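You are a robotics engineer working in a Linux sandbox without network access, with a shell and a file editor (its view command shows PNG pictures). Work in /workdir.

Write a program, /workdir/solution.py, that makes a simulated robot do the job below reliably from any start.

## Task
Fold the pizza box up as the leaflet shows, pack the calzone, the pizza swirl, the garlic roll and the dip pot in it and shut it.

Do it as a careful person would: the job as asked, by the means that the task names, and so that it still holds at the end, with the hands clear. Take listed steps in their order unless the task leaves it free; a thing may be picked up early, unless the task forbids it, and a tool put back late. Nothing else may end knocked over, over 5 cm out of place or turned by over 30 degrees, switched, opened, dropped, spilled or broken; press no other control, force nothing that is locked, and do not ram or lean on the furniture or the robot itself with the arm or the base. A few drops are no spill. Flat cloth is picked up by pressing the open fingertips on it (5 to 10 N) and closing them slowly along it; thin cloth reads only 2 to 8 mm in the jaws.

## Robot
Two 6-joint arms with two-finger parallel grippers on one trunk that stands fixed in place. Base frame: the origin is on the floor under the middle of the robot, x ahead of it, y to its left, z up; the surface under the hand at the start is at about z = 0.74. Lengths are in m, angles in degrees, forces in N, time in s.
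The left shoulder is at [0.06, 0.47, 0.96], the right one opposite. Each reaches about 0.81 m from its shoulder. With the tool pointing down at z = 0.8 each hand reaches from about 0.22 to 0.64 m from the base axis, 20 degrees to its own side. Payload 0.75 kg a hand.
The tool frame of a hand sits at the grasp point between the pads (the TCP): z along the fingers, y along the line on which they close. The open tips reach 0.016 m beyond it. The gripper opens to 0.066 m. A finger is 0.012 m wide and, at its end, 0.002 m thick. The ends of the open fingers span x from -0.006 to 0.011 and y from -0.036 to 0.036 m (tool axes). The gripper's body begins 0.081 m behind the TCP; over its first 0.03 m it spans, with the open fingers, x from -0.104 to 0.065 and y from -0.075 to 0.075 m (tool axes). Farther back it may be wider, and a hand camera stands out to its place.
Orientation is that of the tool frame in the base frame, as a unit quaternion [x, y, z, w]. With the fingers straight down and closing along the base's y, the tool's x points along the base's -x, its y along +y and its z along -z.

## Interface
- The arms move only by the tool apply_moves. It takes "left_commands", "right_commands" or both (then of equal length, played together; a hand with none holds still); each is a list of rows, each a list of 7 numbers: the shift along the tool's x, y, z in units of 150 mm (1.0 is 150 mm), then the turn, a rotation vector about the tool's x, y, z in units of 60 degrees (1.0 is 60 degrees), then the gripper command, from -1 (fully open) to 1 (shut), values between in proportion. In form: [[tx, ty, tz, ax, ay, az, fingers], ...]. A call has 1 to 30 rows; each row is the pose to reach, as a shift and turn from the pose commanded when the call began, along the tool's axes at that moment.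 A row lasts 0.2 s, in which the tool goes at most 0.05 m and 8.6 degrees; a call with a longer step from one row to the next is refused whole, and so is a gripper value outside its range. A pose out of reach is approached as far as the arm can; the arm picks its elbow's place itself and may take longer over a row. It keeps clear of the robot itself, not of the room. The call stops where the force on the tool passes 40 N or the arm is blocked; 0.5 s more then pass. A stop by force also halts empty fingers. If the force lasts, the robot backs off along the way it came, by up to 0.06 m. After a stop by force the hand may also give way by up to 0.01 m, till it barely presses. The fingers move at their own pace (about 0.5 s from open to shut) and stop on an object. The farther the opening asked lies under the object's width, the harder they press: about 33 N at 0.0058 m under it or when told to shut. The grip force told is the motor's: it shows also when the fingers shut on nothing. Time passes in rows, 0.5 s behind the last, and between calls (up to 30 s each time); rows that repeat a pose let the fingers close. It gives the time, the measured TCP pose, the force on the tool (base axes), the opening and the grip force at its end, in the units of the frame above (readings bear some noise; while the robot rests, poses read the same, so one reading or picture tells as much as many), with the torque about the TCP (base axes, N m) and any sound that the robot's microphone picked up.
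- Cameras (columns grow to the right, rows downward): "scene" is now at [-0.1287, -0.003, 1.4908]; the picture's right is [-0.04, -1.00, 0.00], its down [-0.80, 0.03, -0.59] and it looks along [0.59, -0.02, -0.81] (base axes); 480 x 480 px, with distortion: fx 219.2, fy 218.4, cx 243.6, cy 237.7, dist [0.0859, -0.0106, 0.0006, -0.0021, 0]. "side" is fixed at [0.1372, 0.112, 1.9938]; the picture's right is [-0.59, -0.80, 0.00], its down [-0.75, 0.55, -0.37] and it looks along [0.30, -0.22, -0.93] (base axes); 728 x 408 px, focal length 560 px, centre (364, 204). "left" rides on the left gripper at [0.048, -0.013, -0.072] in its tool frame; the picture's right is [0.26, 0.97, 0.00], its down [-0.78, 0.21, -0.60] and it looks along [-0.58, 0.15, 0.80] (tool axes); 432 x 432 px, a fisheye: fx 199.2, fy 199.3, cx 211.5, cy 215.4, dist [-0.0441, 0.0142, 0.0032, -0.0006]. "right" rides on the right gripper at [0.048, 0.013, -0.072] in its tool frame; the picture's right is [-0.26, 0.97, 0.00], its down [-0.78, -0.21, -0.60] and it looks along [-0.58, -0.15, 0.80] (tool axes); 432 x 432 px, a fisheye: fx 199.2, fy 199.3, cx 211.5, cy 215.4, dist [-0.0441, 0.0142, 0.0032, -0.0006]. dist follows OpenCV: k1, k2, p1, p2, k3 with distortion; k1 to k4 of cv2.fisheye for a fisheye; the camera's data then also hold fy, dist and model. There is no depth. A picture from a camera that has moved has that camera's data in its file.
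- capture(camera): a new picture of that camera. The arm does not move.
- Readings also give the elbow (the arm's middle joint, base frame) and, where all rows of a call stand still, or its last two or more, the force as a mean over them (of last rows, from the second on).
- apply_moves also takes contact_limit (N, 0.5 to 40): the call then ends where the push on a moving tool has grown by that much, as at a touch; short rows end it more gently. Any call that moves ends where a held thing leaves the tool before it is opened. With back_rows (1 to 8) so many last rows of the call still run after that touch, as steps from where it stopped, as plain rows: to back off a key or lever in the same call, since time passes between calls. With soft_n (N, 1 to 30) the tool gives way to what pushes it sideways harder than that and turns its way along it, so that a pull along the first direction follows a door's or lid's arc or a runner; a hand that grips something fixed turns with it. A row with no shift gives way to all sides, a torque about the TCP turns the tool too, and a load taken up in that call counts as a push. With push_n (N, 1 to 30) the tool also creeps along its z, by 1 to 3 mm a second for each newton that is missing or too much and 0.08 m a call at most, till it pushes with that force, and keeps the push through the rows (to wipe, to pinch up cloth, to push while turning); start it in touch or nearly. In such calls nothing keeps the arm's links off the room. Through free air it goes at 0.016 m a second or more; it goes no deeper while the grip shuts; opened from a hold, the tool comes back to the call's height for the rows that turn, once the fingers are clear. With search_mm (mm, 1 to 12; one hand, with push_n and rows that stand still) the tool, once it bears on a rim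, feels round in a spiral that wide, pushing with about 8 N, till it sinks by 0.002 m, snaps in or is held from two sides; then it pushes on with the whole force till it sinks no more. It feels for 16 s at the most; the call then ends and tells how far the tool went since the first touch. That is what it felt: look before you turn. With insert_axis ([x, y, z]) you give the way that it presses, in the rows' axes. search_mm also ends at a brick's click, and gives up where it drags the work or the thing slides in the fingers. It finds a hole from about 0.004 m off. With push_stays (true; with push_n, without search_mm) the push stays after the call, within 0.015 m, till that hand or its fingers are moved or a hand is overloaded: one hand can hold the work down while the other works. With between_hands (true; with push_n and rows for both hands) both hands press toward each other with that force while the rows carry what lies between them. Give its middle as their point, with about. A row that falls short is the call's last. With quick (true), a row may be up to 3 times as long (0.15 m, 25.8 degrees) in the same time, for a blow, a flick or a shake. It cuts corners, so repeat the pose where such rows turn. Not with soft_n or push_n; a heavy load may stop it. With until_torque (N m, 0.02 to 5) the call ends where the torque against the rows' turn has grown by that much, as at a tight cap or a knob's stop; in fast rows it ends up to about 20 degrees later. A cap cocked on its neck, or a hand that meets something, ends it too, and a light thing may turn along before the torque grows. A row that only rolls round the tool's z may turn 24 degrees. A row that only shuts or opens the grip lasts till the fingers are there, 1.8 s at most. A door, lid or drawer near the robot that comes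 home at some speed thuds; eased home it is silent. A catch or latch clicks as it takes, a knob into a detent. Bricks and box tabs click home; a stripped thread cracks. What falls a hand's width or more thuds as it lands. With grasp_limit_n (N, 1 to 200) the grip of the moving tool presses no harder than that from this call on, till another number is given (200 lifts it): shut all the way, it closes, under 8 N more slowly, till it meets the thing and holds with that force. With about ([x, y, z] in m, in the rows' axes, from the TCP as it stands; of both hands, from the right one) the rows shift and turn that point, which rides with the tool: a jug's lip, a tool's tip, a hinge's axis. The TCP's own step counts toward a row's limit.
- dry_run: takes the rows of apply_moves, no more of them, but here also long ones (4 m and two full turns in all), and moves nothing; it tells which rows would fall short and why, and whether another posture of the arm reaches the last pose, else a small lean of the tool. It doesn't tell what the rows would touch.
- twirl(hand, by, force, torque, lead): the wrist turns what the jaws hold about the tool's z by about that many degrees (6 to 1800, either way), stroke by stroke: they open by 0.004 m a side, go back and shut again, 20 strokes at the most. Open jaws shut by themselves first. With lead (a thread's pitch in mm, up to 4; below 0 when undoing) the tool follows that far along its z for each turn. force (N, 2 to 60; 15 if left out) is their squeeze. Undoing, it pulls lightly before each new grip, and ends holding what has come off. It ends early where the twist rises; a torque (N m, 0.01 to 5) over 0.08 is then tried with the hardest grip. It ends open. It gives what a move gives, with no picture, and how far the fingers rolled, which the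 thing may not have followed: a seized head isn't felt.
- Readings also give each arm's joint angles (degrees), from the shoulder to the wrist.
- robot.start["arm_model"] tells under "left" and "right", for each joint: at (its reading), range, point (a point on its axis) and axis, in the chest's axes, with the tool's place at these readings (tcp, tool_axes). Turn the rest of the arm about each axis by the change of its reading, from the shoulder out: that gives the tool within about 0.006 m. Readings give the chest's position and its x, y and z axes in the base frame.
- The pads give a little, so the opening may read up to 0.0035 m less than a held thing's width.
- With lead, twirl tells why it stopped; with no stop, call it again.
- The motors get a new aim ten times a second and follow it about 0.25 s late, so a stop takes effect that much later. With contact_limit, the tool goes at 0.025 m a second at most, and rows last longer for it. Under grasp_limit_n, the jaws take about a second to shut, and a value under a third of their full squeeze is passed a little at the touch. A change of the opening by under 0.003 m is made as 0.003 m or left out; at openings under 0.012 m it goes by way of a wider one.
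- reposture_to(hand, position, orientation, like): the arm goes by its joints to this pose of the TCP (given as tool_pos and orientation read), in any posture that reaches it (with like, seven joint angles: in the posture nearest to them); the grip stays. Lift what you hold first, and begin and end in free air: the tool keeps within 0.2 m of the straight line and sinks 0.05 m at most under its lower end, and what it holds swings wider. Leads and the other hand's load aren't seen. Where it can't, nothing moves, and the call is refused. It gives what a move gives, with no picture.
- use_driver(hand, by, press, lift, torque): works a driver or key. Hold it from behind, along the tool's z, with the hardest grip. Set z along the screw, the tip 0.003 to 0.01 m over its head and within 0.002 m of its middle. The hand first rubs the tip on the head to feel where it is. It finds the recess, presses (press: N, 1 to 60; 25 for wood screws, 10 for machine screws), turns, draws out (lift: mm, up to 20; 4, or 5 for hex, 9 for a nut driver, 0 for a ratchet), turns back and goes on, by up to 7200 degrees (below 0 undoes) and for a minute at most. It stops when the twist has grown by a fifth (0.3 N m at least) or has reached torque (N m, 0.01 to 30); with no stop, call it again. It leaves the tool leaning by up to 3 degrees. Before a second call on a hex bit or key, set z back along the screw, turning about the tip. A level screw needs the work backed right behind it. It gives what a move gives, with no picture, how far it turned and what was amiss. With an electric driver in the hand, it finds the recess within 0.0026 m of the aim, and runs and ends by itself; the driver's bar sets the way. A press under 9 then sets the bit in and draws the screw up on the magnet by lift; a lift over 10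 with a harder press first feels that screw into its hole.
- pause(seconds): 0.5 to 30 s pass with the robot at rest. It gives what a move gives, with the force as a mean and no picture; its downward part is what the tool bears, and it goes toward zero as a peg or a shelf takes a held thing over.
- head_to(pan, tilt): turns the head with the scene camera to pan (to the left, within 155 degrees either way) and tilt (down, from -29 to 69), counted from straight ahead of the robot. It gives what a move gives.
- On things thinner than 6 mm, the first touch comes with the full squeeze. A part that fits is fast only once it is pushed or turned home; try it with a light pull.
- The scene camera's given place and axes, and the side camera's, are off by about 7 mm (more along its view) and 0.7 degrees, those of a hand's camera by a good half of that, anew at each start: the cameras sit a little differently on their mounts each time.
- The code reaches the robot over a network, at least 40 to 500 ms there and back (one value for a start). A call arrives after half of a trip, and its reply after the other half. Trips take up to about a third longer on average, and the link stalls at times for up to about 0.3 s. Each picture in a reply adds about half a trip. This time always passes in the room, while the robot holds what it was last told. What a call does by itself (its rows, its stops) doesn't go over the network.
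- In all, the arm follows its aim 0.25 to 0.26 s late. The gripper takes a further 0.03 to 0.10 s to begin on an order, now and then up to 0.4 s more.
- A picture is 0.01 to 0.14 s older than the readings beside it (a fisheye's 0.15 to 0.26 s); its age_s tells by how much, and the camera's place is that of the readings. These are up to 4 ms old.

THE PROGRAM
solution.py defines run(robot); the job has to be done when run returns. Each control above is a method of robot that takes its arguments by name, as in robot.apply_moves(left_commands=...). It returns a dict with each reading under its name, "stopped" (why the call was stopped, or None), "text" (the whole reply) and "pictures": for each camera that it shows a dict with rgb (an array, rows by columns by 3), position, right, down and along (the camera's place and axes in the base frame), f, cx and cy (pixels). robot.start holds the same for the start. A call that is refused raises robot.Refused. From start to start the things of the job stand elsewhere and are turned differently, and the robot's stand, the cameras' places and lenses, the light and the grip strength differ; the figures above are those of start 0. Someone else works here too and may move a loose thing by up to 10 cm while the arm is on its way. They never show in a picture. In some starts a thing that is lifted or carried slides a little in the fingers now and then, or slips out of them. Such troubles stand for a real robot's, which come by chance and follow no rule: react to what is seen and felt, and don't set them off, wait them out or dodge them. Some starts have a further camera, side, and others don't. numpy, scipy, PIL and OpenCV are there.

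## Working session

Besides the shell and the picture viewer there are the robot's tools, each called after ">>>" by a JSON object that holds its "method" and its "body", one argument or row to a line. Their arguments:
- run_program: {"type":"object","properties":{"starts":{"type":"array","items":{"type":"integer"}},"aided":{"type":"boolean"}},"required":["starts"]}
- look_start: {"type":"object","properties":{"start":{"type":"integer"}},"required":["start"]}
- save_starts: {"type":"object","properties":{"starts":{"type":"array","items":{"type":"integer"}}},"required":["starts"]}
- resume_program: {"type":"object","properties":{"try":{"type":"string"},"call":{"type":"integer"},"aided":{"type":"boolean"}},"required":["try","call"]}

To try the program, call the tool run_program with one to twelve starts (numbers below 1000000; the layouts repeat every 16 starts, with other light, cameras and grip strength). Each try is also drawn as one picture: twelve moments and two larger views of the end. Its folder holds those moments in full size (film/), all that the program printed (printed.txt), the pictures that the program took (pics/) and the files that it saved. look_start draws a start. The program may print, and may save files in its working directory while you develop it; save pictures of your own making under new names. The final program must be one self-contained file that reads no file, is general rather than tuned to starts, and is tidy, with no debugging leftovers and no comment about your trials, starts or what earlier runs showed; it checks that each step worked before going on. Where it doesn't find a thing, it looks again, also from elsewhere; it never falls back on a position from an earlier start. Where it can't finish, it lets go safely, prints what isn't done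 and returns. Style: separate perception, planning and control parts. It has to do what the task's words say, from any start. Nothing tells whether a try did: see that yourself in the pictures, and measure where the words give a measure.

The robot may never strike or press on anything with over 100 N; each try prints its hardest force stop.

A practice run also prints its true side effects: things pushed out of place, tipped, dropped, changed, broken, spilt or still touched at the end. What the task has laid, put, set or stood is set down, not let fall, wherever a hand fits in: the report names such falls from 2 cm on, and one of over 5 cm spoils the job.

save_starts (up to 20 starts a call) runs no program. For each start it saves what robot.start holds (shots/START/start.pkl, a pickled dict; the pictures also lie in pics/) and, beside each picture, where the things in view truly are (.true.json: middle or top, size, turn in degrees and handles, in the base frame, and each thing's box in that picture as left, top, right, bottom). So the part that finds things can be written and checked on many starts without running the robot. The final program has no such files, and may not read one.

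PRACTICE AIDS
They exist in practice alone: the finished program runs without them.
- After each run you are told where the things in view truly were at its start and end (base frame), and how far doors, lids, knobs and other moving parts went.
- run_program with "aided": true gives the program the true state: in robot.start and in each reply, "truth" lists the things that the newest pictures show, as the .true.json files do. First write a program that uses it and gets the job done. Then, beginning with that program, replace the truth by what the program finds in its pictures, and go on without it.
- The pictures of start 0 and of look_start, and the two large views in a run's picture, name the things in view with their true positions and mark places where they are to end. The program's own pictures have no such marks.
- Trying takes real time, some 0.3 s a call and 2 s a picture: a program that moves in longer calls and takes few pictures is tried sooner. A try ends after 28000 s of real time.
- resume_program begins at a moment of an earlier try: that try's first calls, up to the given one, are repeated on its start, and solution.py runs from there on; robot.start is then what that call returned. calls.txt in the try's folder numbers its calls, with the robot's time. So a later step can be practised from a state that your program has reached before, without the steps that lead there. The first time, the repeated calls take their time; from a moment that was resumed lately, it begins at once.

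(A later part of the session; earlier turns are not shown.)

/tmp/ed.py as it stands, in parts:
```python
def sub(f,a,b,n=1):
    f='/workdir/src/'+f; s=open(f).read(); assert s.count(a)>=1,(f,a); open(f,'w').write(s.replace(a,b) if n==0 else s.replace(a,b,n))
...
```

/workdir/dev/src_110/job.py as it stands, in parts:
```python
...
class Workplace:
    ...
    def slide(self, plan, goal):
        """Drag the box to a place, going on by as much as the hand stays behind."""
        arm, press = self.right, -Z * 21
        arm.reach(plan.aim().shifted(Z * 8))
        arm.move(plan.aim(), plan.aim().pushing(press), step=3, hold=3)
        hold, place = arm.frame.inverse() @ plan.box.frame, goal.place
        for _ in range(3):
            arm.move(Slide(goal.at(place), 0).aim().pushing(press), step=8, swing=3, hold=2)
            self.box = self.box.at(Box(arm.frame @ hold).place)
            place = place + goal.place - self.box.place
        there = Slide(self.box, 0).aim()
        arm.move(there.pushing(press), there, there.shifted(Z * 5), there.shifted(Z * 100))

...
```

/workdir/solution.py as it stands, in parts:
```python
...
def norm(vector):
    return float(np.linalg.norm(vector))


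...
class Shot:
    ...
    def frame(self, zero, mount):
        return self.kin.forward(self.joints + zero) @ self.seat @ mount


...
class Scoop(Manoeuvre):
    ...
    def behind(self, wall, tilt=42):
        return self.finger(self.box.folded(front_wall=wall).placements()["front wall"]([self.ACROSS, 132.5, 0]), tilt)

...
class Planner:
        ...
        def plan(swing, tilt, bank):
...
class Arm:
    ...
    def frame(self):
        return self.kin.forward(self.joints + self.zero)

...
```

```bash
cd /workdir; python - <<'E'
exec(open('/tmp/ed.py').read())
sub('job.py','''        """Drag the box to a place, going on by as much as the hand stays behind."""
        arm, press = self.right, -Z * 21
''','''        """Drag the box to a place, going on by as much as the hand stays behind; a stretching arm presses harder itself."""
        arm = self.right
        press = -Z * (17 if norm(goal.frame.p - arm.shoulder) > norm(plan.box.frame.p - arm.shoulder) else 21)
''')
E
python dev/build.py; cp solution.py dev/solution_111.py; rm -rf dev/src_111; cp -r src dev/src_111; awk 'length>130' solution.py | wc -l; awk '{ if (length>m) m=length } END {print m}' solution.py; python -m pyflakes solution.py 2>&1 | head; grep -n "print(\|open(\|pickle\|truth\|side\"" solution.py | head -20; sed -n 1,40p solution.py; cat dev/mock.py | head -40
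```

```text
/workdir/solution.py 2547 lines
0
128
python3.13: No module named pyflakes
155:SIDES = ("far side", "near side")
195:        panels[f"{end} side"] = Panel("base", (s * 91.5, 0), (s, 0), 48.1, shape(side))
196:        panels[f"{end} front ear"] = Panel(f"{end} side", (s * 116, 93), (0, 1), 59, shape(front_ear))
197:        panels[f"{end} back ear"] = Panel(f"{end} side", (s * 116, -93), (0, -1), 54, shape(back_ear))
1058:    def __init__(self, box, option=20, name="near side"):
2306:            grip = self.approach(right, Handle, "near side", work if self.better_place([(Handle, "near side")]) else [])
2569:            print(f"Stopped because {trouble}. Not done: {', '.join(label for label, _ in steps[number:])}.")
2572:    print("The box is folded, packed and shut.")
"""Fold the pizza box as the leaflet shows, pack the four pieces of food and shut it.

The parts, in their order: geometry and the box's model, perception, planning, control.
"""

import math
import re
from contextlib import suppress
from dataclasses import dataclass, field, replace
from functools import partial
from itertools import product

import cv2
import numpy as np
from scipy.ndimage import maximum_filter
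from scipy.spatial import cKDTree
from scipy.spatial.transform import Rotation

# ---------------------------------------------------------------------------
# Geometry. Lengths are in millimetres, angles in degrees, forces in newtons.
# ---------------------------------------------------------------------------

X, Y, Z = np.eye(3)
TABLE = 740.0


class Failure(Exception):
    """A step that could not be completed."""


def sin(angle):
    return math.sin(math.radians(angle))


def cos(angle):
    return math.cos(math.radians(angle))


def atan2(y, x):
    return math.degrees(math.atan2(y, x))
import sys,pickle,os; sys.path.insert(0,'/workdir/src')
from devjob import *
os.chdir('/tmp')
class Fake:
    class Refused(Exception): pass
    def __init__(s,st):
        s.start=st; s.state={k:v for k,v in st.items() if k not in('pictures','truth')}; s.t=0; s.calls=0; s.clock=0; s.held={'left':None,'right':None}
        chest=Frame(p=1000*np.array(st['chest position'])); s.kin={h:Kinematics(st['arm_model'][h],chest) for h in('left','right')}
    def apply_moves(s,**kw):
        s.calls+=1
        for h in('left','right'):
            rows=kw.get(h+'_commands')
            if not rows: continue
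            assert len(rows)<=30
            f=Frame(Rotation.from_quat(s.state[h+'_orientation']).as_matrix(),1000*np.array(s.state[h+'_tool_pos'])); J=np.array(s.state[h+'_joint angles']); q=J[Kinematics.JOINTS]
            for r in rows:
                g=f@Frame(turn(60*np.array(r[3:6])),150*np.array(r[:3])); q,ok=s.kin[h].inverse(g,q)
                if not ok: print('  mock: row out of reach',h,g.p.round())
            s.clock+=0.2*len(rows)+0.7
            J[Kinematics.JOINTS]=q; w=(1-r[6])*33
            s.state={**s.state,h+'_orientation':Rotation.from_matrix(g.R).as_quat(),h+'_tool_pos':g.p/1000,h+'_joint angles':J,h+'_grip_width':max(w,3 if h=='right' else 45*getattr(s,'full',0))/1000,h+'_finger_force':30,h+'_ft_force':[0,0,22],h+'_torque':[0,0,0]}
        return {**s.state,'stopped':None,'text':''}
    def reposture_to(s,**kw): return {**s.state,'stopped':None,'text':''}
    def pause(s,seconds): s.clock+=seconds; return {**s.state,'stopped':None,'text':''}
Arm.view=lambda s: None
class Mock(Job):
    def prepare(s):
        s.room,s.box=s.given; s.planner=Planner(s.room,[a.shoulder for a in s.arms])
        for a in s.arms: a.fly(s.parking(a))
        for a in s.arms:
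            for aim in calibration_poses(a,s.box,s.room): s.travel(a,aim)
            s.park(a)
    def look(s,views): s.robot.clock+=1; s.looks+=len(views); s.box=replace(s.box,unsure={})
    def lever(s,plan):
        Arm.contact_force=lambda a:np.array([0,0,26.])+plan.crease.R[:,0]*5; super().lever(plan); s.box=s.box.folded(**{plan.name:s.box.angles[plan.name]+21}).loosened({plan.name:(0,1)})
        if plan.name.endswith('side'): s.box=s.box.folded(**{plan.name.replace('side',e):-30 for e in('front ear','back ear')})
    def scene(s): return None
    def lies_ready(s,f,p): return True
    def seat_tabs(s,a):
        super().seat_tabs(a); s.left.clicks+=2; h=a.on_top().hull(); s.low["seat"]="%.0f"%s.room.clearance(h).min()
```

>>> {"method": "run_program", "body": {
  "starts": [192,193,194,195,196,197,198,199,200,201,202,203]
}}

```text
start 192: the program ran to its end; ended at 1801 s after 1022 calls; force stops 0; side effects: none; picture: runs/111_start192/film.png
truly, at the start (base frame, m): pizza box middle [0.423, -0.202, 0.741], turned -170.0 degrees; calzone middle [0.406, 0.088, 0.762], turned -84.0 degrees; pizza box inside top [0.424, -0.204, 0.743], turned -170.0 degrees; pizza swirl middle [0.486, 0.088, 0.76], turned -50.0 degrees; garlic roll middle [0.566, 0.088, 0.762], turned -90.0 degrees; dip pot middle [0.644, 0.089, 0.762], turned -80.0 degrees; pizza box inner wall middle [0.394, -0.03, 0.741], turned to 0.0 degrees (shut 90.0, open 0.0); pizza box wall top middle [0.399, -0.056, 0.741], turned to -0.0 degrees (shut 90.0, open 0.0); pizza box right front ear middle [0.289, -0.101, 0.741], turned to -0.0 degrees (shut 90.0, open 0.0); pizza box right side middle [0.309, -0.221, 0.741], turned to 0.0 degrees (shut 90.0, open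 0.0); pizza box front wall middle [0.403, -0.083, 0.741], turned to -0.0 degrees (shut 90.0, open 0.0); cooling board middle [0.526, 0.088, 0.745], turned -90.0 degrees; folded class t-shirt middle [0.526, 0.273, 0.791], turned -90.0 degrees; pizza box left front ear middle [0.517, -0.062, 0.741], turned to -0.0 degrees (shut 90.0, open 0.0); folded class t-shirt middle [0.528, 0.28, 0.771], turned -89.0 degrees; pizza box right back ear middle [0.33, -0.34, 0.741], turned to 0.0 degrees (shut 90.0, open 0.0)
truly, at the end (base frame, m): pizza box middle [0.353, -0.083, 0.741], turned -176.0 degrees; calzone middle [0.315, -0.056, 0.755], turned -87.0 degrees; pizza box inside top [0.353, -0.085, 0.743], turned -176.0 degrees; pizza swirl middle [0.387, -0.04, 0.753], turned -85.0 degrees; garlic roll middle [0.392, -0.112, 0.755], turned -124.0 degrees; dip pot middle [0.325, -0.13, 0.755], turned -120.0 degrees; folded class t-shirt middle [0.526, 0.273, 0.791], turned -90.0 degrees; folded class t-shirt middle [0.528, 0.28, 0.771], turned -89.0 degrees; folded class t-shirt middle [0.516, 0.274, 0.75], turned -91.0 degrees; pizza box right back ear middle [0.295, -0.181, 0.766], turned to 89.4 degrees (shut 90.0, open 0.0); pizza box back wall middle [0.36, -0.18, 0.766], turned to 87.8 degrees (shut 90.0, open 0.0); pizza box left back ear middle [0.424, -0.171, 0.766], turned to 89.4 degrees (shut 90.0, open 0.0)
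truly, parts that move: pizza box inner wall turns from 90 (shut) to 0 (open) degrees: 0 at the start, 0 to 109.2 on the way, 88.3 at the end; pizza box wall top turns from 90 (shut) to 0 (open) degrees: -0 at the start, -0.1 to 98.4 on the way, 90.9 at the end; pizza box right front ear turns from 90 (shut) to 0 (open) degrees: -0 at the start, -52.3 to 162.3 on the way, 89.6 at the end; pizza box right side turns from 90 (shut) to 0 (open) degrees: 0 at the start, 0 to 154.3 on the way, 89.3 at the end; pizza box front wall turns from 90 (shut) to 0 (open) degrees: -0 at the start, -2.1 to 91.1 on the way, 89.4 at the end; pizza box left front ear turns from 90 (shut) to 0 (open) degrees: -0 at the start, -17.8 to 162.7 on the way, 89.6 at the end; pizza box right back ear turns from 90 (shut) to 0 (open) degrees: 0 at the start, -52.8 to 164.1 on the way, 89.4 at the end; pizza box back wall turns from 90 (shut) to 0 (open) degrees: -0 at the start, -0.9 to 90.5 on the way, 87.8 at the end
The box is folded, packed and shut.

start 193: the program ran to its end; ended at 1824 s after 993 calls; force stops 0; side effects: none; picture: runs/111_start193/film.png
truly, at the start (base frame, m): pizza box middle [0.437, -0.193, 0.741], turned 173.0 degrees; calzone middle [0.313, 0.108, 0.762], turned -78.0 degrees; pizza box inside top [0.437, -0.194, 0.743], turned 173.0 degrees; pizza swirl middle [0.392, 0.116, 0.76], turned -44.0 degrees; garlic roll middle [0.472, 0.125, 0.762], turned -84.0 degrees; dip pot middle [0.549, 0.134, 0.762], turned -74.0 degrees; pizza box right front ear middle [0.338, -0.057, 0.741], turned to -0.0 degrees (shut 90.0, open 0.0); pizza box right side middle [0.322, -0.179, 0.741], turned to 0.0 degrees (shut 90.0, open 0.0);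 pizza box front wall middle [0.452, -0.073, 0.741], turned to -0.0 degrees (shut 90.0, open 0.0); pizza box wall top middle [0.455, -0.046, 0.741], turned to -0.0 degrees (shut 90.0, open 0.0); pizza box inner wall middle [0.459, -0.019, 0.741], turned to 0.0 degrees (shut 90.0, open 0.0); pizza box right back ear middle [0.308, -0.298, 0.741], turned to 0.0 degrees (shut 90.0, open 0.0); folded class t-shirt middle [0.426, 0.323, 0.791], turned -90.0 degrees; pizza box left front ear middle [0.567, -0.085, 0.741], turned to -0.0 degrees (shut 90.0, open 0.0); pizza box back wall middle [0.422, -0.313, 0.741], turned to -0.0 degrees (shut 90.0, open 0.0); cooling board middle [0.432, 0.121, 0.745], turned -84.0 degrees
truly, at the end (base frame, m): pizza box middle [0.346, -0.085, 0.741], turned -169.0 degrees; calzone middle [0.303, -0.067, 0.755], turned -70.0 degrees; pizza box inside top [0.347, -0.086, 0.743], turned -169.0 degrees; pizza swirl middle [0.375, -0.042, 0.753], turned -66.0 degrees; garlic roll middle [0.387, -0.106, 0.755], turned -108.0 degrees; dip pot middle [0.325, -0.14, 0.755], turned -104.0 degrees; folded class t-shirt middle [0.426, 0.323, 0.791], turned -90.0 degrees; folded class t-shirt middle [0.428, 0.33, 0.771], turned -89.0 degrees; folded class t-shirt middle [0.416, 0.324, 0.75], turned -91.0 degrees; pizza box right back ear middle [0.3, -0.188, 0.766], turned to 90.9 degrees (shut 90.0, open 0.0); pizza box back wall middle [0.365, -0.18, 0.766], turned to 88.4 degrees (shut 90.0, open 0.0); pizza box left back ear middle [0.427, -0.164, 0.766], turned to 90.0 degrees (shut 90.0, open 0.0)
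truly, parts that move: pizza box right front ear turns from 90 (shut) to 0 (open) degrees: -0 at the start, -34.5 to 161.8 on the way, 89.6 at the end; pizza box right side turns from 90 (shut) to 0 (open) degrees: 0 at the start, 0 to 149.6 on the way, 89.3 at the end; pizza box front wall turns from 90 (shut) to 0 (open) degrees: -0 at the start, -1.2 to 90.6 on the way, 89.4 at the end; pizza box wall top turns from 90 (shut) to 0 (open) degrees: -0 at the start, -0.1 to 98.4 on the way, 84.7 at the end; pizza box inner wall turns from 90 (shut) to 0 (open) degrees: 0 at the start, -0.1 to 109.6 on the way, 94.4 at the end; pizza box right back ear turns from 90 (shut) to 0 (open) degrees: 0 at the start, -35.1 to 161.1 on the way, 90.9 at the end; pizza box left front ear turns from 90 (shut) to 0 (open) degrees: -0 at the start, -63.7 to 161 on the way, 89.6 at the end; pizza box back wall turns from 90 (shut) to 0 (open) degrees: -0 at the start, -1 to 90.5 on the way, 88.4 at the end
The box is folded, packed and shut.

start 194: the program ran to its end; ended at 1671 s after 908 calls; force stops 0; side effects: none; picture: runs/111_start194/film.png
truly, at the start (base frame, m): pizza box middle [0.405, -0.221, 0.741], turned -179.0 degrees; calzone middle [0.265, 0.125, 0.762], turned -87.0 degrees; pizza box inside top [0.405, -0.222, 0.743], turned -179.0 degrees; pizza swirl middle [0.345, 0.121, 0.76], turned -53.0 degrees; garlic roll middle [0.425, 0.118, 0.762], turned -93.0 degrees; dip pot middle [0.503, 0.114, 0.762], turned -83.0 degrees; folded class t-shirt middle [0.426, 0.323, 0.791], turned -90.0 degrees; folded class t-shirt middle [0.428, 0.33, 0.771], turned -89.0 degrees; cooling board middle [0.385, 0.119, 0.745], turned -93.0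 degrees; folded class t-shirt middle [0.416, 0.324, 0.75], turned -91.0 degrees; pizza box right front ear middle [0.287, -0.101, 0.741], turned to -0.0 degrees (shut 90.0, open 0.0); pizza box front wall middle [0.402, -0.1, 0.741], turned to -0.0 degrees (shut 90.0, open 0.0); pizza box wall top middle [0.402, -0.073, 0.741], turned to -0.0 degrees (shut 90.0, open 0.0); pizza box right side middle [0.29, -0.224, 0.741], turned to 0.0 degrees (shut 90.0, open 0.0); pizza box inner wall middle [0.401, -0.046, 0.741], turned to 0.0 degrees (shut 90.0, open 0.0); pizza box left front ear middle [0.518, -0.095, 0.741], turned to -0.0 degrees (shut 90.0, open 0.0)
truly, at the end (base frame, m): pizza box middle [0.337, -0.082, 0.741], turned -177.0 degrees; calzone middle [0.296, -0.056, 0.755], turned -75.0 degrees; pizza box inside top [0.338, -0.084, 0.743], turned -177.0 degrees; pizza swirl middle [0.371, -0.041, 0.753], turned -80.0 degrees; garlic roll middle [0.376, -0.106, 0.755], turned -135.0 degrees; dip pot middle [0.311, -0.131, 0.755], turned -115.0 degrees; folded class t-shirt middle [0.426, 0.323, 0.791], turned -90.0 degrees; folded class t-shirt middle [0.428, 0.33, 0.771], turned -89.0 degrees; folded class t-shirt middle [0.416, 0.324, 0.75], turned -91.0 degrees; pizza box back wall middle [0.343, -0.18, 0.766], turned to 87.4 degrees (shut 90.0, open 0.0); pizza box right back ear middle [0.278, -0.179, 0.766], turned to 89.4 degrees (shut 90.0, open 0.0); pizza box left back ear middle [0.407, -0.172, 0.766], turned to 89.4 degrees (shut 90.0, open 0.0)
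truly, parts that move: pizza box right front ear turns from 90 (shut) to 0 (open) degrees: -0 at the start, -59.2 to 161 on the way, 89.6 at the end; pizza box front wall turns from 90 (shut) to 0 (open) degrees: -0 at the start, -2.1 to 90.6 on the way, 89.4 at the end; pizza box wall top turns from 90 (shut) to 0 (open) degrees: -0 at the start, -0.1 to 98.3 on the way, 93.9 at the end; pizza box right side turns from 90 (shut) to 0 (open) degrees: 0 at the start, 0 to 156.3 on the way, 89.7 at the end; pizza box inner wall turns from 90 (shut) to 0 (open) degrees: 0 at the start, 0 to 109.2 on the way, 85.2 at the end; pizza box left front ear turns from 90 (shut) to 0 (open) degrees: -0 at the start, -29.3 to 163.2 on the way, 89.6 at the end; pizza box left side turns from 90 (shut) to 0 (open) degrees: 0 at the start, 0 to 148.4 on the way, 89.7 at the end; pizza box right lid wing turns from 90 (shut) to 0 (open) degrees: 0 at the start, 0 to 148 on the way, 87.8 at the end
The box is folded, packed and shut.

start 195: the program ran to its end; ended at 2325 s after 1286 calls; force stops 2, the hardest at 43 N; side effects: none; picture: runs/111_start195/film.png
truly, at the start (base frame, m): pizza box middle [0.374, -0.164, 0.741], turned 170.0 degrees; calzone middle [0.332, 0.126, 0.762], turned -81.0 degrees; pizza box inside top [0.374, -0.166, 0.743], turned 170.0 degrees; pizza swirl middle [0.412, 0.13, 0.76], turned -47.0 degrees; garlic roll middle [0.492, 0.135, 0.762], turned -87.0 degrees; dip pot middle [0.57, 0.139, 0.762], turned -77.0 degrees; pizza box front wall middle [0.395, -0.045, 0.741], turned to -0.0 degrees (shut 90.0, open 0.0); pizza box wall top middle [0.399, -0.018, 0.741], turned to -0.0 degrees (shut 90.0, open 0.0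); pizza box left side middle [0.488, -0.184, 0.741], turned to 0.0 degrees (shut 90.0, open 0.0); pizza box left front ear middle [0.509, -0.063, 0.741], turned to -0.0 degrees (shut 90.0, open 0.0); pizza box inner wall middle [0.404, 0.009, 0.741], turned to 0.0 degrees (shut 90.0, open 0.0); pizza box right side middle [0.26, -0.144, 0.741], turned to 0.0 degrees (shut 90.0, open 0.0); folded class t-shirt middle [0.426, 0.323, 0.791], turned -90.0 degrees; pizza box right front ear middle [0.281, -0.024, 0.741], turned to -0.0 degrees (shut 90.0, open 0.0); pizza box back wall middle [0.353, -0.283, 0.741], turned to -0.0 degrees (shut 90.0, open 0.0); folded class t-shirt middle [0.428, 0.33, 0.771], turned -89.0 degrees
truly, at the end (base frame, m): pizza box middle [0.336, -0.068, 0.741], turned -175.0 degrees; calzone middle [0.298, -0.045, 0.755], turned -83.0 degrees; pizza box inside top [0.336, -0.069, 0.743], turned -175.0 degrees; pizza swirl middle [0.368, -0.024, 0.753], turned -79.0 degrees; garlic roll middle [0.377, -0.097, 0.755], turned -119.0 degrees; dip pot middle [0.313, -0.124, 0.755], turned -113.0 degrees; folded class t-shirt middle [0.426, 0.323, 0.791], turned -90.0 degrees; folded class t-shirt middle [0.428, 0.33, 0.771], turned -89.0 degrees; folded class t-shirt middle [0.416, 0.324, 0.75], turned -91.0 degrees; pizza box back wall middle [0.344, -0.165, 0.766], turned to 87.5 degrees (shut 90.0, open 0.0); pizza box right back ear middle [0.28, -0.166, 0.766], turned to 89.4 degrees (shut 90.0, open 0.0); pizza box left back ear middle [0.408, -0.155, 0.766], turned to 89.4 degrees (shut 90.0, open 0.0)
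truly, parts that move: pizza box front wall turns from 90 (shut) to 0 (open) degrees: -0 at the start, -2.4 to 90.6 on the way, 89.4 at the end; pizza box wall top turns from 90 (shut) to 0 (open) degrees: -0 at the start, -0.1 to 98 on the way, 94.9 at the end; pizza box left side turns from 90 (shut) to 0 (open) degrees: 0 at the start, 0 to 157.4 on the way, 89.8 at the end; pizza box left front ear turns from 90 (shut) to 0 (open) degrees: -0 at the start, -61.7 to 162.8 on the way, 89.6 at the end; pizza box inner wall turns from 90 (shut) to 0 (open) degrees: 0 at the start, -0.1 to 109.4 on the way, 84.3 at the end; pizza box right side turns from 90 (shut) to 0 (open) degrees: 0 at the start, 0 to 160.5 on the way, 89.8 at the end; pizza box right front ear turns from 90 (shut) to 0 (open) degrees: -0 at the start, -72.7 to 162.1 on the way, 89.6 at the end; pizza box back wall turns from 90 (shut) to 0 (open) degrees: -0 at the start, -2 to 90.6 on the way, 87.5 at the end
The box is folded, packed and shut.

start 196: the program ran to its end; ended at 2179 s after 944 calls; force stops 0; side effects: none; picture: runs/111_start196/film.png
truly, at the start (base frame, m): pizza box middle [0.343, -0.15, 0.741], turned 168.0 degrees; calzone middle [0.36, 0.154, 0.762], turned -87.0 degrees; pizza box inside top [0.342, -0.152, 0.743], turned 168.0 degrees; pizza swirl middle [0.44, 0.15, 0.76], turned -53.0 degrees; garlic roll middle [0.52, 0.145, 0.762], turned -93.0 degrees; dip pot middle [0.597, 0.141, 0.762], turned -83.0 degrees; pizza box front wall middle [0.368, -0.032, 0.741], turned to -0.0 degrees (shut 90.0, open 0.0); pizza box right side middle [0.23, -0.126, 0.741], turned to 0.0 degrees (shut 90.0, open 0.0); pizza box wall top middle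 [0.374, -0.006, 0.741], turned to -0.0 degrees (shut 90.0, open 0.0); pizza box right front ear middle [0.256, -0.006, 0.741], turned to -0.0 degrees (shut 90.0, open 0.0); pizza box inner wall middle [0.38, 0.021, 0.741], turned to 0.0 degrees (shut 90.0, open 0.0); pizza box left side middle [0.456, -0.175, 0.741], turned to 0.0 degrees (shut 90.0, open 0.0); pizza box left front ear middle [0.482, -0.055, 0.741], turned to -0.0 degrees (shut 90.0, open 0.0); pizza box back wall middle [0.317, -0.268, 0.741], turned to -0.0 degrees (shut 90.0, open 0.0); pizza box right back ear middle [0.204, -0.243, 0.741], turned to 0.0 degrees (shut 90.0, open 0.0); pizza box left back ear middle [0.43, -0.292, 0.741], turned to 0.0 degrees (shut 90.0, open 0.0)
truly, at the end (base frame, m): pizza box middle [0.348, -0.063, 0.741], turned -174.0 degrees; calzone middle [0.308, -0.04, 0.755], turned -82.0 degrees; pizza box inside top [0.348, -0.064, 0.743], turned -174.0 degrees; pizza swirl middle [0.377, -0.018, 0.753], turned -81.0 degrees; garlic roll middle [0.388, -0.092, 0.755], turned -127.0 degrees; dip pot middle [0.321, -0.113, 0.755], turned -120.0 degrees; folded class t-shirt middle [0.426, 0.373, 0.791], turned -90.0 degrees; folded class t-shirt middle [0.428, 0.38, 0.771], turned -89.0 degrees; folded class t-shirt middle [0.416, 0.374, 0.75], turned -91.0 degrees; pizza box right back ear middle [0.294, -0.163, 0.766], turned to 89.4 degrees (shut 90.0, open 0.0); pizza box back wall middle [0.359, -0.16, 0.766], turned to 87.4 degrees (shut 90.0, open 0.0)
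truly, parts that move: pizza box front wall turns from 90 (shut) to 0 (open) degrees: -0 at the start, -0.5 to 90.7 on the way, 89.4 at the end; pizza box right side turns from 90 (shut) to 0 (open) degrees: 0 at the start, 0 to 149.2 on the way, 89.4 at the end; pizza box wall top turns from 90 (shut) to 0 (open) degrees: -0 at the start, -0.1 to 98.2 on the way, 92 at the end; pizza box right front ear turns from 90 (shut) to 0 (open) degrees: -0 at the start, -32.7 to 162 on the way, 89.6 at the end; pizza box inner wall turns from 90 (shut) to 0 (open) degrees: 0 at the start, 0 to 105.9 on the way, 87.1 at the end; pizza box left side turns from 90 (shut) to 0 (open) degrees: 0 at the start, 0 to 148.7 on the way, 89.8 at the end; pizza box left front ear turns from 90 (shut) to 0 (open) degrees: -0 at the start, -30.6 to 163.1 on the way, 89.6 at the end; pizza box back wall turns from 90 (shut) to 0 (open) degrees: -0 at the start, -0.9 to 90.5 on the way, 87.4 at the end
The box is folded, packed and shut.

start 197: the program ran to its end; ended at 1874 s after 1013 calls; force stops 0; side effects: none; picture: runs/111_start197/film.png
truly, at the start (base frame, m): pizza box middle [0.423, -0.162, 0.741], turned 179.0 degrees; calzone middle [0.254, 0.104, 0.762], turned -80.0 degrees; pizza box inside top [0.423, -0.163, 0.743], turned 179.0 degrees; pizza swirl middle [0.334, 0.11, 0.76], turned -46.0 degrees; garlic roll middle [0.414, 0.116, 0.762], turned -86.0 degrees; dip pot middle [0.492, 0.122, 0.762], turned -76.0 degrees; pizza box right side middle [0.307, -0.16, 0.741], turned to 0.0 degrees (shut 90.0, open 0.0); pizza box right front ear middle [0.309, -0.038, 0.741], turned to -0.0 degrees (shut 90.0, open 0.0); cooling board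 middle [0.374, 0.113, 0.745], turned -86.0 degrees; pizza box right back ear middle [0.306, -0.281, 0.741], turned to 0.0 degrees (shut 90.0, open 0.0); pizza box front wall middle [0.424, -0.041, 0.741], turned to -0.0 degrees (shut 90.0, open 0.0); folded class t-shirt middle [0.426, 0.323, 0.791], turned -90.0 degrees; pizza box back wall middle [0.421, -0.282, 0.741], turned to -0.0 degrees (shut 90.0, open 0.0); pizza box wall top middle [0.425, -0.014, 0.741], turned to -0.0 degrees (shut 90.0, open 0.0); pizza box inner wall middle [0.425, 0.013, 0.741], turned to 0.0 degrees (shut 90.0, open 0.0); folded class t-shirt middle [0.428, 0.33, 0.771], turned -89.0 degrees
truly, at the end (base frame, m): pizza box middle [0.34, -0.081, 0.741], turned -174.0 degrees; calzone middle [0.297, -0.056, 0.755], turned -69.0 degrees; pizza box inside top [0.34, -0.082, 0.743], turned -174.0 degrees; pizza swirl middle [0.371, -0.037, 0.753], turned -66.0 degrees; garlic roll middle [0.383, -0.108, 0.755], turned -124.0 degrees; dip pot middle [0.316, -0.133, 0.755], turned -106.0 degrees; folded class t-shirt middle [0.426, 0.323, 0.791], turned -90.0 degrees; folded class t-shirt middle [0.428, 0.33, 0.771], turned -89.0 degrees; folded class t-shirt middle [0.416, 0.324, 0.75], turned -91.0 degrees; pizza box right back ear middle [0.287, -0.181, 0.766], turned to 89.4 degrees (shut 90.0, open 0.0); pizza box back wall middle [0.351, -0.178, 0.766], turned to 87.7 degrees (shut 90.0, open 0.0); pizza box left back ear middle [0.415, -0.166, 0.766], turned to 89.4 degrees (shut 90.0, open 0.0)
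truly, parts that move: pizza box right side turns from 90 (shut) to 0 (open) degrees: 0 at the start, 0 to 154 on the way, 89.6 at the end; pizza box right front ear turns from 90 (shut) to 0 (open) degrees: -0 at the start, -50.8 to 161.8 on the way, 89.6 at the end; pizza box right back ear turns from 90 (shut) to 0 (open) degrees: 0 at the start, -51.3 to 165 on the way, 89.4 at the end; pizza box front wall turns from 90 (shut) to 0 (open) degrees: -0 at the start, -3.2 to 90.6 on the way, 89.4 at the end; pizza box back wall turns from 90 (shut) to 0 (open) degrees: -0 at the start, -0.9 to 90.5 on the way, 87.7 at the end; pizza box wall top turns from 90 (shut) to 0 (open) degrees: -0 at the start, -0.1 to 98.3 on the way, 93.8 at the end; pizza box inner wall turns from 90 (shut) to 0 (open) degrees: 0 at the start, 0 to 108.9 on the way, 85.4 at the end; pizza box lid flap turns from 90 (shut) to 0 (open) degrees: 0 at the start, -40.1 to 132.8 on the way, 87.4 at the end
The box is folded, packed and shut.

start 198: the program ran to its end; ended at 1918 s after 1050 calls; force stops 0; side effects: none; picture: runs/111_start198/film.png
truly, at the start (base frame, m): pizza box middle [0.443, -0.167, 0.741], turned 169.0 degrees; calzone middle [0.344, 0.174, 0.762], turned -82.0 degrees; pizza box inside top [0.442, -0.169, 0.743], turned 169.0 degrees; pizza swirl middle [0.424, 0.176, 0.76], turned -48.0 degrees; garlic roll middle [0.504, 0.179, 0.762], turned -88.0 degrees; dip pot middle [0.582, 0.182, 0.762], turned -78.0 degrees; pizza box right side middle [0.329, -0.144, 0.741], turned to 0.0 degrees (shut 90.0, open 0.0); pizza box right back ear middle [0.306, -0.262, 0.741], turned to 0.0 degrees (shut 90.0, open 0.0); pizza box right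 front ear middle [0.353, -0.024, 0.741], turned to -0.0 degrees (shut 90.0, open 0.0); cooling board middle [0.464, 0.178, 0.745], turned -88.0 degrees; folded class t-shirt middle [0.526, 0.373, 0.791], turned -90.0 degrees; pizza box back wall middle [0.419, -0.285, 0.741], turned to -0.0 degrees (shut 90.0, open 0.0); pizza box front wall middle [0.466, -0.049, 0.741], turned to -0.0 degrees (shut 90.0, open 0.0); folded class t-shirt middle [0.528, 0.38, 0.771], turned -89.0 degrees; pizza box wall top middle [0.472, -0.022, 0.741], turned to -0.0 degrees (shut 90.0, open 0.0); folded class t-shirt middle [0.516, 0.374, 0.75], turned -91.0 degrees
truly, at the end (base frame, m): pizza box middle [0.379, -0.043, 0.741], turned -173.0 degrees; calzone middle [0.339, -0.024, 0.755], turned -80.0 degrees; pizza box inside top [0.379, -0.045, 0.743], turned -173.0 degrees; pizza swirl middle [0.408, 0.0, 0.753], turned -81.0 degrees; garlic roll middle [0.419, -0.068, 0.755], turned -136.0 degrees; dip pot middle [0.353, -0.094, 0.755], turned -116.0 degrees; folded class t-shirt middle [0.526, 0.373, 0.791], turned -90.0 degrees; folded class t-shirt middle [0.528, 0.38, 0.771], turned -89.0 degrees; folded class t-shirt middle [0.516, 0.374, 0.75], turned -91.0 degrees; pizza box right back ear middle [0.327, -0.144, 0.766], turned to 89.4 degrees (shut 90.0, open 0.0); cooling board middle [0.464, 0.178, 0.745], turned -88.0 degrees; pizza box back wall middle [0.392, -0.14, 0.766], turned to 87.4 degrees (shut 90.0, open 0.0)
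truly, parts that move: pizza box right side turns from 90 (shut) to 0 (open) degrees: 0 at the start, 0 to 155.8 on the way, 89.4 at the end; pizza box right back ear turns from 90 (shut) to 0 (open) degrees: 0 at the start, -58 to 165.2 on the way, 89.4 at the end; pizza box right front ear turns from 90 (shut) to 0 (open) degrees: -0 at the start, -57.6 to 162.2 on the way, 89.6 at the end; pizza box back wall turns from 90 (shut) to 0 (open) degrees: -0 at the start, -1 to 90.5 on the way, 87.4 at the end; pizza box front wall turns from 90 (shut) to 0 (open) degrees: -0 at the start, -2.9 to 90.6 on the way, 89.4 at the end; pizza box wall top turns from 90 (shut) to 0 (open) degrees: -0 at the start, -0.1 to 98.3 on the way, 91.9 at the end; pizza box inner wall turns from 90 (shut) to 0 (open) degrees: 0 at the start, 0 to 103.4 on the way, 87.2 at the end; pizza box right lid wing turns from 90 (shut) to 0 (open) degrees: 0 at the start, 0 to 148.5 on the way, 87.9 at the end
The box is folded, packed and shut.

start 199: the program ran to its end; ended at 2038 s after 952 calls; force stops 0; side effects: none; picture: runs/111_start199/film.png
truly, at the start (base frame, m): pizza box middle [0.42, -0.207, 0.741], turned 151.0 degrees; calzone middle [0.326, 0.101, 0.762], turned -80.0 degrees; pizza box inside top [0.419, -0.208, 0.743], turned 151.0 degrees; pizza swirl middle [0.406, 0.107, 0.76], turned -46.0 degrees; garlic roll middle [0.486, 0.113, 0.762], turned -86.0 degrees; dip pot middle [0.564, 0.119, 0.762], turned -76.0 degrees; pizza box right side middle [0.318, -0.152, 0.741], turned to 0.0 degrees (shut 90.0, open 0.0); pizza box right front ear middle [0.377, -0.044, 0.741], turned to -0.0 degrees (shut 90.0, open 0.0); cooling board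 middle [0.446, 0.11, 0.745], turned -86.0 degrees; pizza box front wall middle [0.477, -0.101, 0.741], turned to -0.0 degrees (shut 90.0, open 0.0); pizza box wall top middle [0.491, -0.077, 0.741], turned to -0.0 degrees (shut 90.0, open 0.0); pizza box right back ear middle [0.261, -0.257, 0.741], turned to 0.0 degrees (shut 90.0, open 0.0); pizza box inner wall middle [0.503, -0.053, 0.741], turned to 0.0 degrees (shut 90.0, open 0.0); folded class t-shirt middle [0.476, 0.323, 0.791], turned -90.0 degrees; pizza box back wall middle [0.362, -0.313, 0.741], turned to -0.0 degrees (shut 90.0, open 0.0); folded class t-shirt middle [0.478, 0.33, 0.771], turned -89.0 degrees
truly, at the end (base frame, m): pizza box middle [0.346, -0.087, 0.741], turned -171.0 degrees; calzone middle [0.306, -0.067, 0.755], turned -76.0 degrees; pizza box inside top [0.346, -0.089, 0.743], turned -171.0 degrees; pizza swirl middle [0.376, -0.046, 0.753], turned -70.0 degrees; garlic roll middle [0.388, -0.115, 0.755], turned -127.0 degrees; dip pot middle [0.325, -0.142, 0.755], turned -107.0 degrees; folded class t-shirt middle [0.476, 0.323, 0.791], turned -90.0 degrees; folded class t-shirt middle [0.478, 0.33, 0.771], turned -89.0 degrees; folded class t-shirt middle [0.466, 0.324, 0.75], turned -91.0 degrees; pizza box right back ear middle [0.297, -0.19, 0.766], turned to 90.0 degrees (shut 90.0, open 0.0); pizza box back wall middle [0.362, -0.183, 0.766], turned to 88.0 degrees (shut 90.0, open 0.0); pizza box left back ear middle [0.425, -0.169, 0.765], turned to 90.0 degrees (shut 90.0, open 0.0)
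truly, parts that move: pizza box right side turns from 90 (shut) to 0 (open) degrees: 0 at the start, 0 to 147.9 on the way, 89.3 at the end; pizza box right front ear turns from 90 (shut) to 0 (open) degrees: -0 at the start, -27.8 to 162.3 on the way, 89.6 at the end; pizza box front wall turns from 90 (shut) to 0 (open) degrees: -0 at the start, -1.3 to 90.7 on the way, 89.4 at the end; pizza box wall top turns from 90 (shut) to 0 (open) degrees: -0 at the start, -0.2 to 98.4 on the way, 91.1 at the end; pizza box right back ear turns from 90 (shut) to 0 (open) degrees: 0 at the start, -27.8 to 162 on the way, 90 at the end; pizza box inner wall turns from 90 (shut) to 0 (open) degrees: 0 at the start, 0 to 108.4 on the way, 88 at the end; pizza box back wall turns from 90 (shut) to 0 (open) degrees: -0 at the start, -1.1 to 90.5 on the way, 88 at the end; pizza box left lid wing turns from 90 (shut) to 0 (open) degrees: 0 at the start, 0 to 145.4 on the way, 87.8 at the end
The box is folded, packed and shut.

start 200: the program ran to its end; ended at 2026 s after 980 calls; force stops 0; side effects: none; picture: runs/111_start200/film.png
truly, at the start (base frame, m): pizza box middle [0.319, -0.23, 0.741], turned 171.0 degrees; calzone middle [0.284, 0.087, 0.762], turned -88.0 degrees; pizza box inside top [0.319, -0.232, 0.743], turned 171.0 degrees; pizza swirl middle [0.364, 0.082, 0.76], turned -54.0 degrees; garlic roll middle [0.444, 0.077, 0.762], turned -94.0 degrees; dip pot middle [0.522, 0.073, 0.762], turned -84.0 degrees; cooling board middle [0.404, 0.08, 0.745], turned -94.0 degrees; pizza box inner wall middle [0.347, -0.058, 0.741], turned to 0.0 degrees (shut 90.0, open 0.0); folded class t-shirt middle [0.376, 0.273, 0.791], turned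 -90.0 degrees; pizza box wall top middle [0.343, -0.084, 0.741], turned to -0.0 degrees (shut 90.0, open 0.0); folded class t-shirt middle [0.378, 0.28, 0.771], turned -89.0 degrees; pizza box front wall middle [0.339, -0.111, 0.741], turned to -0.0 degrees (shut 90.0, open 0.0); folded class t-shirt middle [0.366, 0.274, 0.75], turned -91.0 degrees; pizza box right front ear middle [0.225, -0.091, 0.741], turned to -0.0 degrees (shut 90.0, open 0.0); pizza box right side middle [0.205, -0.211, 0.741], turned to 0.0 degrees (shut 90.0, open 0.0); pizza box left side middle [0.433, -0.249, 0.741], turned to 0.0 degrees (shut 90.0, open 0.0)
truly, at the end (base frame, m): pizza box middle [0.332, -0.1, 0.741], turned -172.0 degrees; calzone middle [0.292, -0.082, 0.755], turned -72.0 degrees; pizza box inside top [0.332, -0.102, 0.743], turned -172.0 degrees; pizza swirl middle [0.364, -0.059, 0.753], turned -73.0 degrees; garlic roll middle [0.374, -0.125, 0.755], turned -116.0 degrees; dip pot middle [0.309, -0.152, 0.755], turned -112.0 degrees; folded class t-shirt middle [0.376, 0.273, 0.791], turned -90.0 degrees; folded class t-shirt middle [0.378, 0.28, 0.771], turned -89.0 degrees; folded class t-shirt middle [0.366, 0.274, 0.75], turned -91.0 degrees; pizza box leaflet middle [0.599, -0.313, 0.873], turned -93.0 degrees; pizza box right back ear middle [0.281, -0.202, 0.766], turned to 89.9 degrees (shut 90.0, open 0.0); pizza box back wall middle [0.346, -0.197, 0.766], turned to 87.7 degrees (shut 90.0, open 0.0); pizza box left back ear middle [0.409, -0.184, 0.765], turned to 89.5 degrees (shut 90.0, open 0.0)
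truly, parts that move: pizza box inner wall turns from 90 (shut) to 0 (open) degrees: 0 at the start, 0 to 109.4 on the way, 94.5 at the end; pizza box wall top turns from 90 (shut) to 0 (open) degrees: -0 at the start, -0.1 to 98.4 on the way, 84.6 at the end; pizza box front wall turns from 90 (shut) to 0 (open) degrees: -0 at the start, -0.8 to 90.8 on the way, 89.4 at the end; pizza box right front ear turns from 90 (shut) to 0 (open) degrees: -0 at the start, -40.5 to 160.7 on the way, 89.6 at the end; pizza box right side turns from 90 (shut) to 0 (open) degrees: 0 at the start, 0 to 151.1 on the way, 89.3 at the end; pizza box left side turns from 90 (shut) to 0 (open) degrees: 0 at the start, 0 to 153.3 on the way, 89.9 at the end; pizza box left front ear turns from 90 (shut) to 0 (open) degrees: -0 at the start, -48.3 to 161.8 on the way, 89.6 at the end; pizza box back wall turns from 90 (shut) to 0 (open) degrees: -0 at the start, -1.3 to 90.5 on the way, 87.7 at the end
The box is folded, packed and shut.

start 201: the program ran to its end; ended at 1919 s after 944 calls; force stops 0; side effects: none; picture: runs/111_start201/film.png
truly, at the start (base frame, m): pizza box middle [0.403, -0.21, 0.741], turned 172.0 degrees; calzone middle [0.349, 0.12, 0.762], turned -84.0 degrees; pizza box inside top [0.403, -0.211, 0.743], turned 172.0 degrees; pizza swirl middle [0.429, 0.12, 0.76], turned -50.0 degrees; garlic roll middle [0.509, 0.121, 0.762], turned -90.0 degrees; dip pot middle [0.587, 0.122, 0.762], turned -80.0 degrees; folded class t-shirt middle [0.426, 0.323, 0.791], turned -90.0 degrees; folded class t-shirt middle [0.428, 0.33, 0.771], turned -89.0 degrees; folded class t-shirt middle [0.416, 0.324, 0.75], turned -91.0 degrees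; cooling board middle [0.469, 0.121, 0.745], turned -90.0 degrees; pizza box right side middle [0.289, -0.193, 0.741], turned to 0.0 degrees (shut 90.0, open 0.0); pizza box front wall middle [0.421, -0.09, 0.741], turned to -0.0 degrees (shut 90.0, open 0.0); pizza box right front ear middle [0.307, -0.072, 0.741], turned to -0.0 degrees (shut 90.0, open 0.0); pizza box wall top middle [0.425, -0.063, 0.741], turned to -0.0 degrees (shut 90.0, open 0.0); pizza box back wall middle [0.386, -0.329, 0.741], turned to -0.0 degrees (shut 90.0, open 0.0); pizza box left side middle [0.518, -0.226, 0.741], turned to 0.0 degrees (shut 90.0, open 0.0)
truly, at the end (base frame, m): pizza box middle [0.338, -0.079, 0.741], turned -177.0 degrees; calzone middle [0.3, -0.056, 0.755], turned -86.0 degrees; pizza box inside top [0.338, -0.08, 0.743], turned -177.0 degrees; pizza swirl middle [0.374, -0.04, 0.753], turned -83.0 degrees; garlic roll middle [0.377, -0.107, 0.755], turned -123.0 degrees; dip pot middle [0.31, -0.127, 0.755], turned -119.0 degrees; folded class t-shirt middle [0.426, 0.323, 0.791], turned -90.0 degrees; folded class t-shirt middle [0.428, 0.33, 0.771], turned -89.0 degrees; folded class t-shirt middle [0.416, 0.324, 0.75], turned -91.0 degrees; pizza box back wall middle [0.344, -0.176, 0.766], turned to 87.6 degrees (shut 90.0, open 0.0); pizza box right back ear middle [0.279, -0.175, 0.766], turned to 90.4 degrees (shut 90.0, open 0.0); pizza box left back ear middle [0.408, -0.168, 0.766], turned to 90.3 degrees (shut 90.0, open 0.0)
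truly, parts that move: pizza box right side turns from 90 (shut) to 0 (open) degrees: 0 at the start, 0 to 148.1 on the way, 89.2 at the end; pizza box front wall turns from 90 (shut) to 0 (open) degrees: -0 at the start, -1.4 to 90.9 on the way, 89.4 at the end; pizza box right front ear turns from 90 (shut) to 0 (open) degrees: -0 at the start, -27.8 to 162.5 on the way, 89.6 at the end; pizza box wall top turns from 90 (shut) to 0 (open) degrees: -0 at the start, -0.1 to 98.5 on the way, 82.5 at the end; pizza box back wall turns from 90 (shut) to 0 (open) degrees: -0 at the start, -0.6 to 90.5 on the way, 87.6 at the end; pizza box left side turns from 90 (shut) to 0 (open) degrees: 0 at the start, 0 to 142.5 on the way, 89.2 at the end; pizza box right back ear turns from 90 (shut) to 0 (open) degrees: 0 at the start, -28.3 to 161.9 on the way, 90.4 at the end; pizza box inner wall turns from 90 (shut) to 0 (open) degrees: 0 at the start, 0 to 109.7 on the way, 96.6 at the end
The box is folded, packed and shut.

start 202: the program ran to its end; ended at 2121 s after 1058 calls; force stops 0; side effects: none; picture: runs/111_start202/film.png
truly, at the start (base frame, m): pizza box middle [0.366, -0.258, 0.741], turned -176.0 degrees; calzone middle [0.264, 0.057, 0.762], turned -87.0 degrees; pizza box inside top [0.366, -0.259, 0.743], turned -176.0 degrees; pizza swirl middle [0.344, 0.053, 0.76], turned -53.0 degrees; garlic roll middle [0.424, 0.05, 0.762], turned -93.0 degrees; dip pot middle [0.501, 0.046, 0.762], turned -83.0 degrees; cooling board middle [0.384, 0.052, 0.745], turned -93.0 degrees; pizza box inner wall middle [0.355, -0.083, 0.741], turned to 0.0 degrees (shut 90.0, open 0.0); pizza box wall top middle [0.357, -0.11, 0.741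], turned to -0.0 degrees (shut 90.0, open 0.0); pizza box front wall middle [0.359, -0.137, 0.741], turned to -0.0 degrees (shut 90.0, open 0.0); folded class t-shirt middle [0.376, 0.273, 0.791], turned -90.0 degrees; pizza box right front ear middle [0.243, -0.143, 0.741], turned to -0.0 degrees (shut 90.0, open 0.0); pizza box left front ear middle [0.474, -0.128, 0.741], turned to -0.0 degrees (shut 90.0, open 0.0); pizza box right side middle [0.251, -0.265, 0.741], turned to 0.0 degrees (shut 90.0, open 0.0); folded class t-shirt middle [0.378, 0.28, 0.771], turned -89.0 degrees; folded class t-shirt middle [0.366, 0.274, 0.75], turned -91.0 degrees
truly, at the end (base frame, m): pizza box middle [0.312, -0.115, 0.741], turned -174.0 degrees; calzone middle [0.27, -0.097, 0.755], turned -81.0 degrees; pizza box inside top [0.312, -0.116, 0.743], turned -174.0 degrees; pizza swirl middle [0.344, -0.072, 0.753], turned -71.0 degrees; garlic roll middle [0.352, -0.143, 0.755], turned -113.0 degrees; dip pot middle [0.287, -0.167, 0.755], turned -108.0 degrees; folded class t-shirt middle [0.376, 0.273, 0.791], turned -90.0 degrees; folded class t-shirt middle [0.378, 0.28, 0.771], turned -89.0 degrees; folded class t-shirt middle [0.366, 0.274, 0.75], turned -91.0 degrees; pizza box leaflet middle [0.614, -0.323, 0.873], turned -85.0 degrees; pizza box back wall middle [0.322, -0.211, 0.766], turned to 88.3 degrees (shut 90.0, open 0.0); pizza box right back ear middle [0.257, -0.214, 0.766], turned to 91.2 degrees (shut 90.0, open 0.0); pizza box left back ear middle [0.386, -0.2, 0.765], turned to 90.0 degrees (shut 90.0, open 0.0); pizza box lid middle [0.312, -0.121, 0.789], turned to 91.7 degrees (shut 90.0, open 0.0)
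truly, parts that move: pizza box inner wall turns from 90 (shut) to 0 (open) degrees: 0 at the start, 0 to 109.4 on the way, 96.5 at the end; pizza box wall top turns from 90 (shut) to 0 (open) degrees: -0 at the start, -0.1 to 98.4 on the way, 82.6 at the end; pizza box front wall turns from 90 (shut) to 0 (open) degrees: -0 at the start, -0.5 to 90.8 on the way, 89.4 at the end; pizza box right front ear turns from 90 (shut) to 0 (open) degrees: -0 at the start, -57.2 to 161.7 on the way, 89.6 at the end; pizza box left front ear turns from 90 (shut) to 0 (open) degrees: -0 at the start, -49 to 163 on the way, 89.6 at the end; pizza box right side turns from 90 (shut) to 0 (open) degrees: 0 at the start, 0 to 155.7 on the way, 89.2 at the end; pizza box back wall turns from 90 (shut) to 0 (open) degrees: -0 at the start, -0.7 to 90.5 on the way, 88.3 at the end; pizza box right back ear turns from 90 (shut) to 0 (open) degrees: 0 at the start, -57.7 to 160.6 on the way, 91.2 at the end
The box is folded, packed and shut.

start 203: the program ran to its end; ended at 304 s after 178 calls; force stops 0; side effects: none; picture: runs/111_start203/film.png
truly, at the start (base frame, m): pizza box middle [0.296, -0.194, 0.741], turned -160.0 degrees; calzone middle [0.294, 0.088, 0.762], turned -91.0 degrees; pizza box inside top [0.297, -0.196, 0.743], turned -160.0 degrees; pizza swirl middle [0.373, 0.078, 0.76], turned -57.0 degrees; garlic roll middle [0.452, 0.068, 0.762], turned -97.0 degrees; dip pot middle [0.53, 0.057, 0.762], turned -87.0 degrees; pizza box left side middle [0.405, -0.155, 0.741], turned to 0.0 degrees (shut 90.0, open 0.0); pizza box back wall middle [0.337, -0.308, 0.741], turned to -0.0 degrees (shut 90.0, open 0.0); pizza box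 left back ear middle [0.445, -0.268, 0.741], turned to 0.0 degrees (shut 90.0, open 0.0); pizza box front wall middle [0.255, -0.081, 0.741], turned to -0.0 degrees (shut 90.0, open 0.0); pizza box left front ear middle [0.364, -0.04, 0.741], turned to -0.0 degrees (shut 90.0, open 0.0); pizza box inner wall middle [0.237, -0.03, 0.741], turned to 0.0 degrees (shut 90.0, open 0.0); pizza box right side middle [0.187, -0.233, 0.741], turned to 0.0 degrees (shut 90.0, open 0.0); cooling board middle [0.413, 0.073, 0.745], turned -97.0 degrees; pizza box wall top middle [0.246, -0.055, 0.741], turned to -0.0 degrees (shut 90.0, open 0.0); pizza box right back ear middle [0.228, -0.346, 0.741], turned to 0.0 degrees (shut 90.0, open 0.0)
truly, at the end (base frame, m): pizza box middle [0.356, -0.216, 0.741], turned -166.0 degrees; calzone middle [0.294, 0.088, 0.762], turned -91.0 degrees; pizza box inside top [0.356, -0.218, 0.743], turned -166.0 degrees; pizza swirl middle [0.373, 0.078, 0.76], turned -57.0 degrees; garlic roll middle [0.452, 0.068, 0.762], turned -97.0 degrees; dip pot middle [0.53, 0.057, 0.762], turned -87.0 degrees; pizza box right lid wing middle [0.312, -0.475, 0.742], turned to 0.0 degrees (shut 90.0, open 0.0); pizza box lid middle [0.414, -0.446, 0.741], turned to -0.0 degrees (shut 90.0, open 0.0); pizza box lid flap middle [0.441, -0.553, 0.741], turned to 0.0 degrees (shut 90.0, open 0.0); folded class t-shirt middle [0.376, 0.273, 0.791], turned -90.0 degrees; pizza box right back ear middle [0.273, -0.361, 0.742], turned to 0.3 degrees (shut 90.0, open 0.0); pizza box back wall middle [0.385, -0.334, 0.741], turned to 0.0 degrees (shut 90.0, open 0.0); folded class t-shirt middle [0.378, 0.28, 0.771], turned -89.0 degrees; pizza box left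 lid wing middle [0.517, -0.423, 0.742], turned to 0.1 degrees (shut 90.0, open 0.0); folded class t-shirt middle [0.366, 0.274, 0.75], turned -91.0 degrees; pizza box left back ear middle [0.494, -0.305, 0.753], turned to 0.2 degrees (shut 90.0, open 0.0)
truly, parts that move: pizza box left side turns from 90 (shut) to 0 (open) degrees: 0 at the start, 0 to 55.8 on the way, 28.6 at the end; pizza box back wall turns from 90 (shut) to 0 (open) degrees: -0 at the start, -0 to 0.1 on the way, 0 at the end; pizza box left back ear turns from 90 (shut) to 0 (open) degrees: 0 at the start, 0 to 0.2 on the way, 0.2 at the end; pizza box front wall turns from 90 (shut) to 0 (open) degrees: -0 at the start, -0 to 0.1 on the way, 0.1 at the end; pizza box left front ear turns from 90 (shut) to 0 (open) degrees: -0 at the start, -0 to -0 on the way, -0 at the end; pizza box inner wall turns from 90 (shut) to 0 (open) degrees: 0 at the start, 0 to 0 on the way, -0 at the end; pizza box right side turns from 90 (shut) to 0 (open) degrees: 0 at the start, 0 to 0.4 on the way, 0.4 at the end; pizza box wall top turns from 90 (shut) to 0 (open) degrees: -0 at the start, -0 to -0 on the way, 0 at the end
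Stopped because the box is not where it was. Not done: fold up the far side, fold up the near side, turn in the near back ear, turn in the far back ear, turn in the near front ear, turn in the far front ear, lock the front wall, raise the lid, turn in the far wing, turn in the near wing, turn in the flap, pack the calzone, pack the pizza swirl, pack the garlic roll, pack the dip pot, shut the lid.
```

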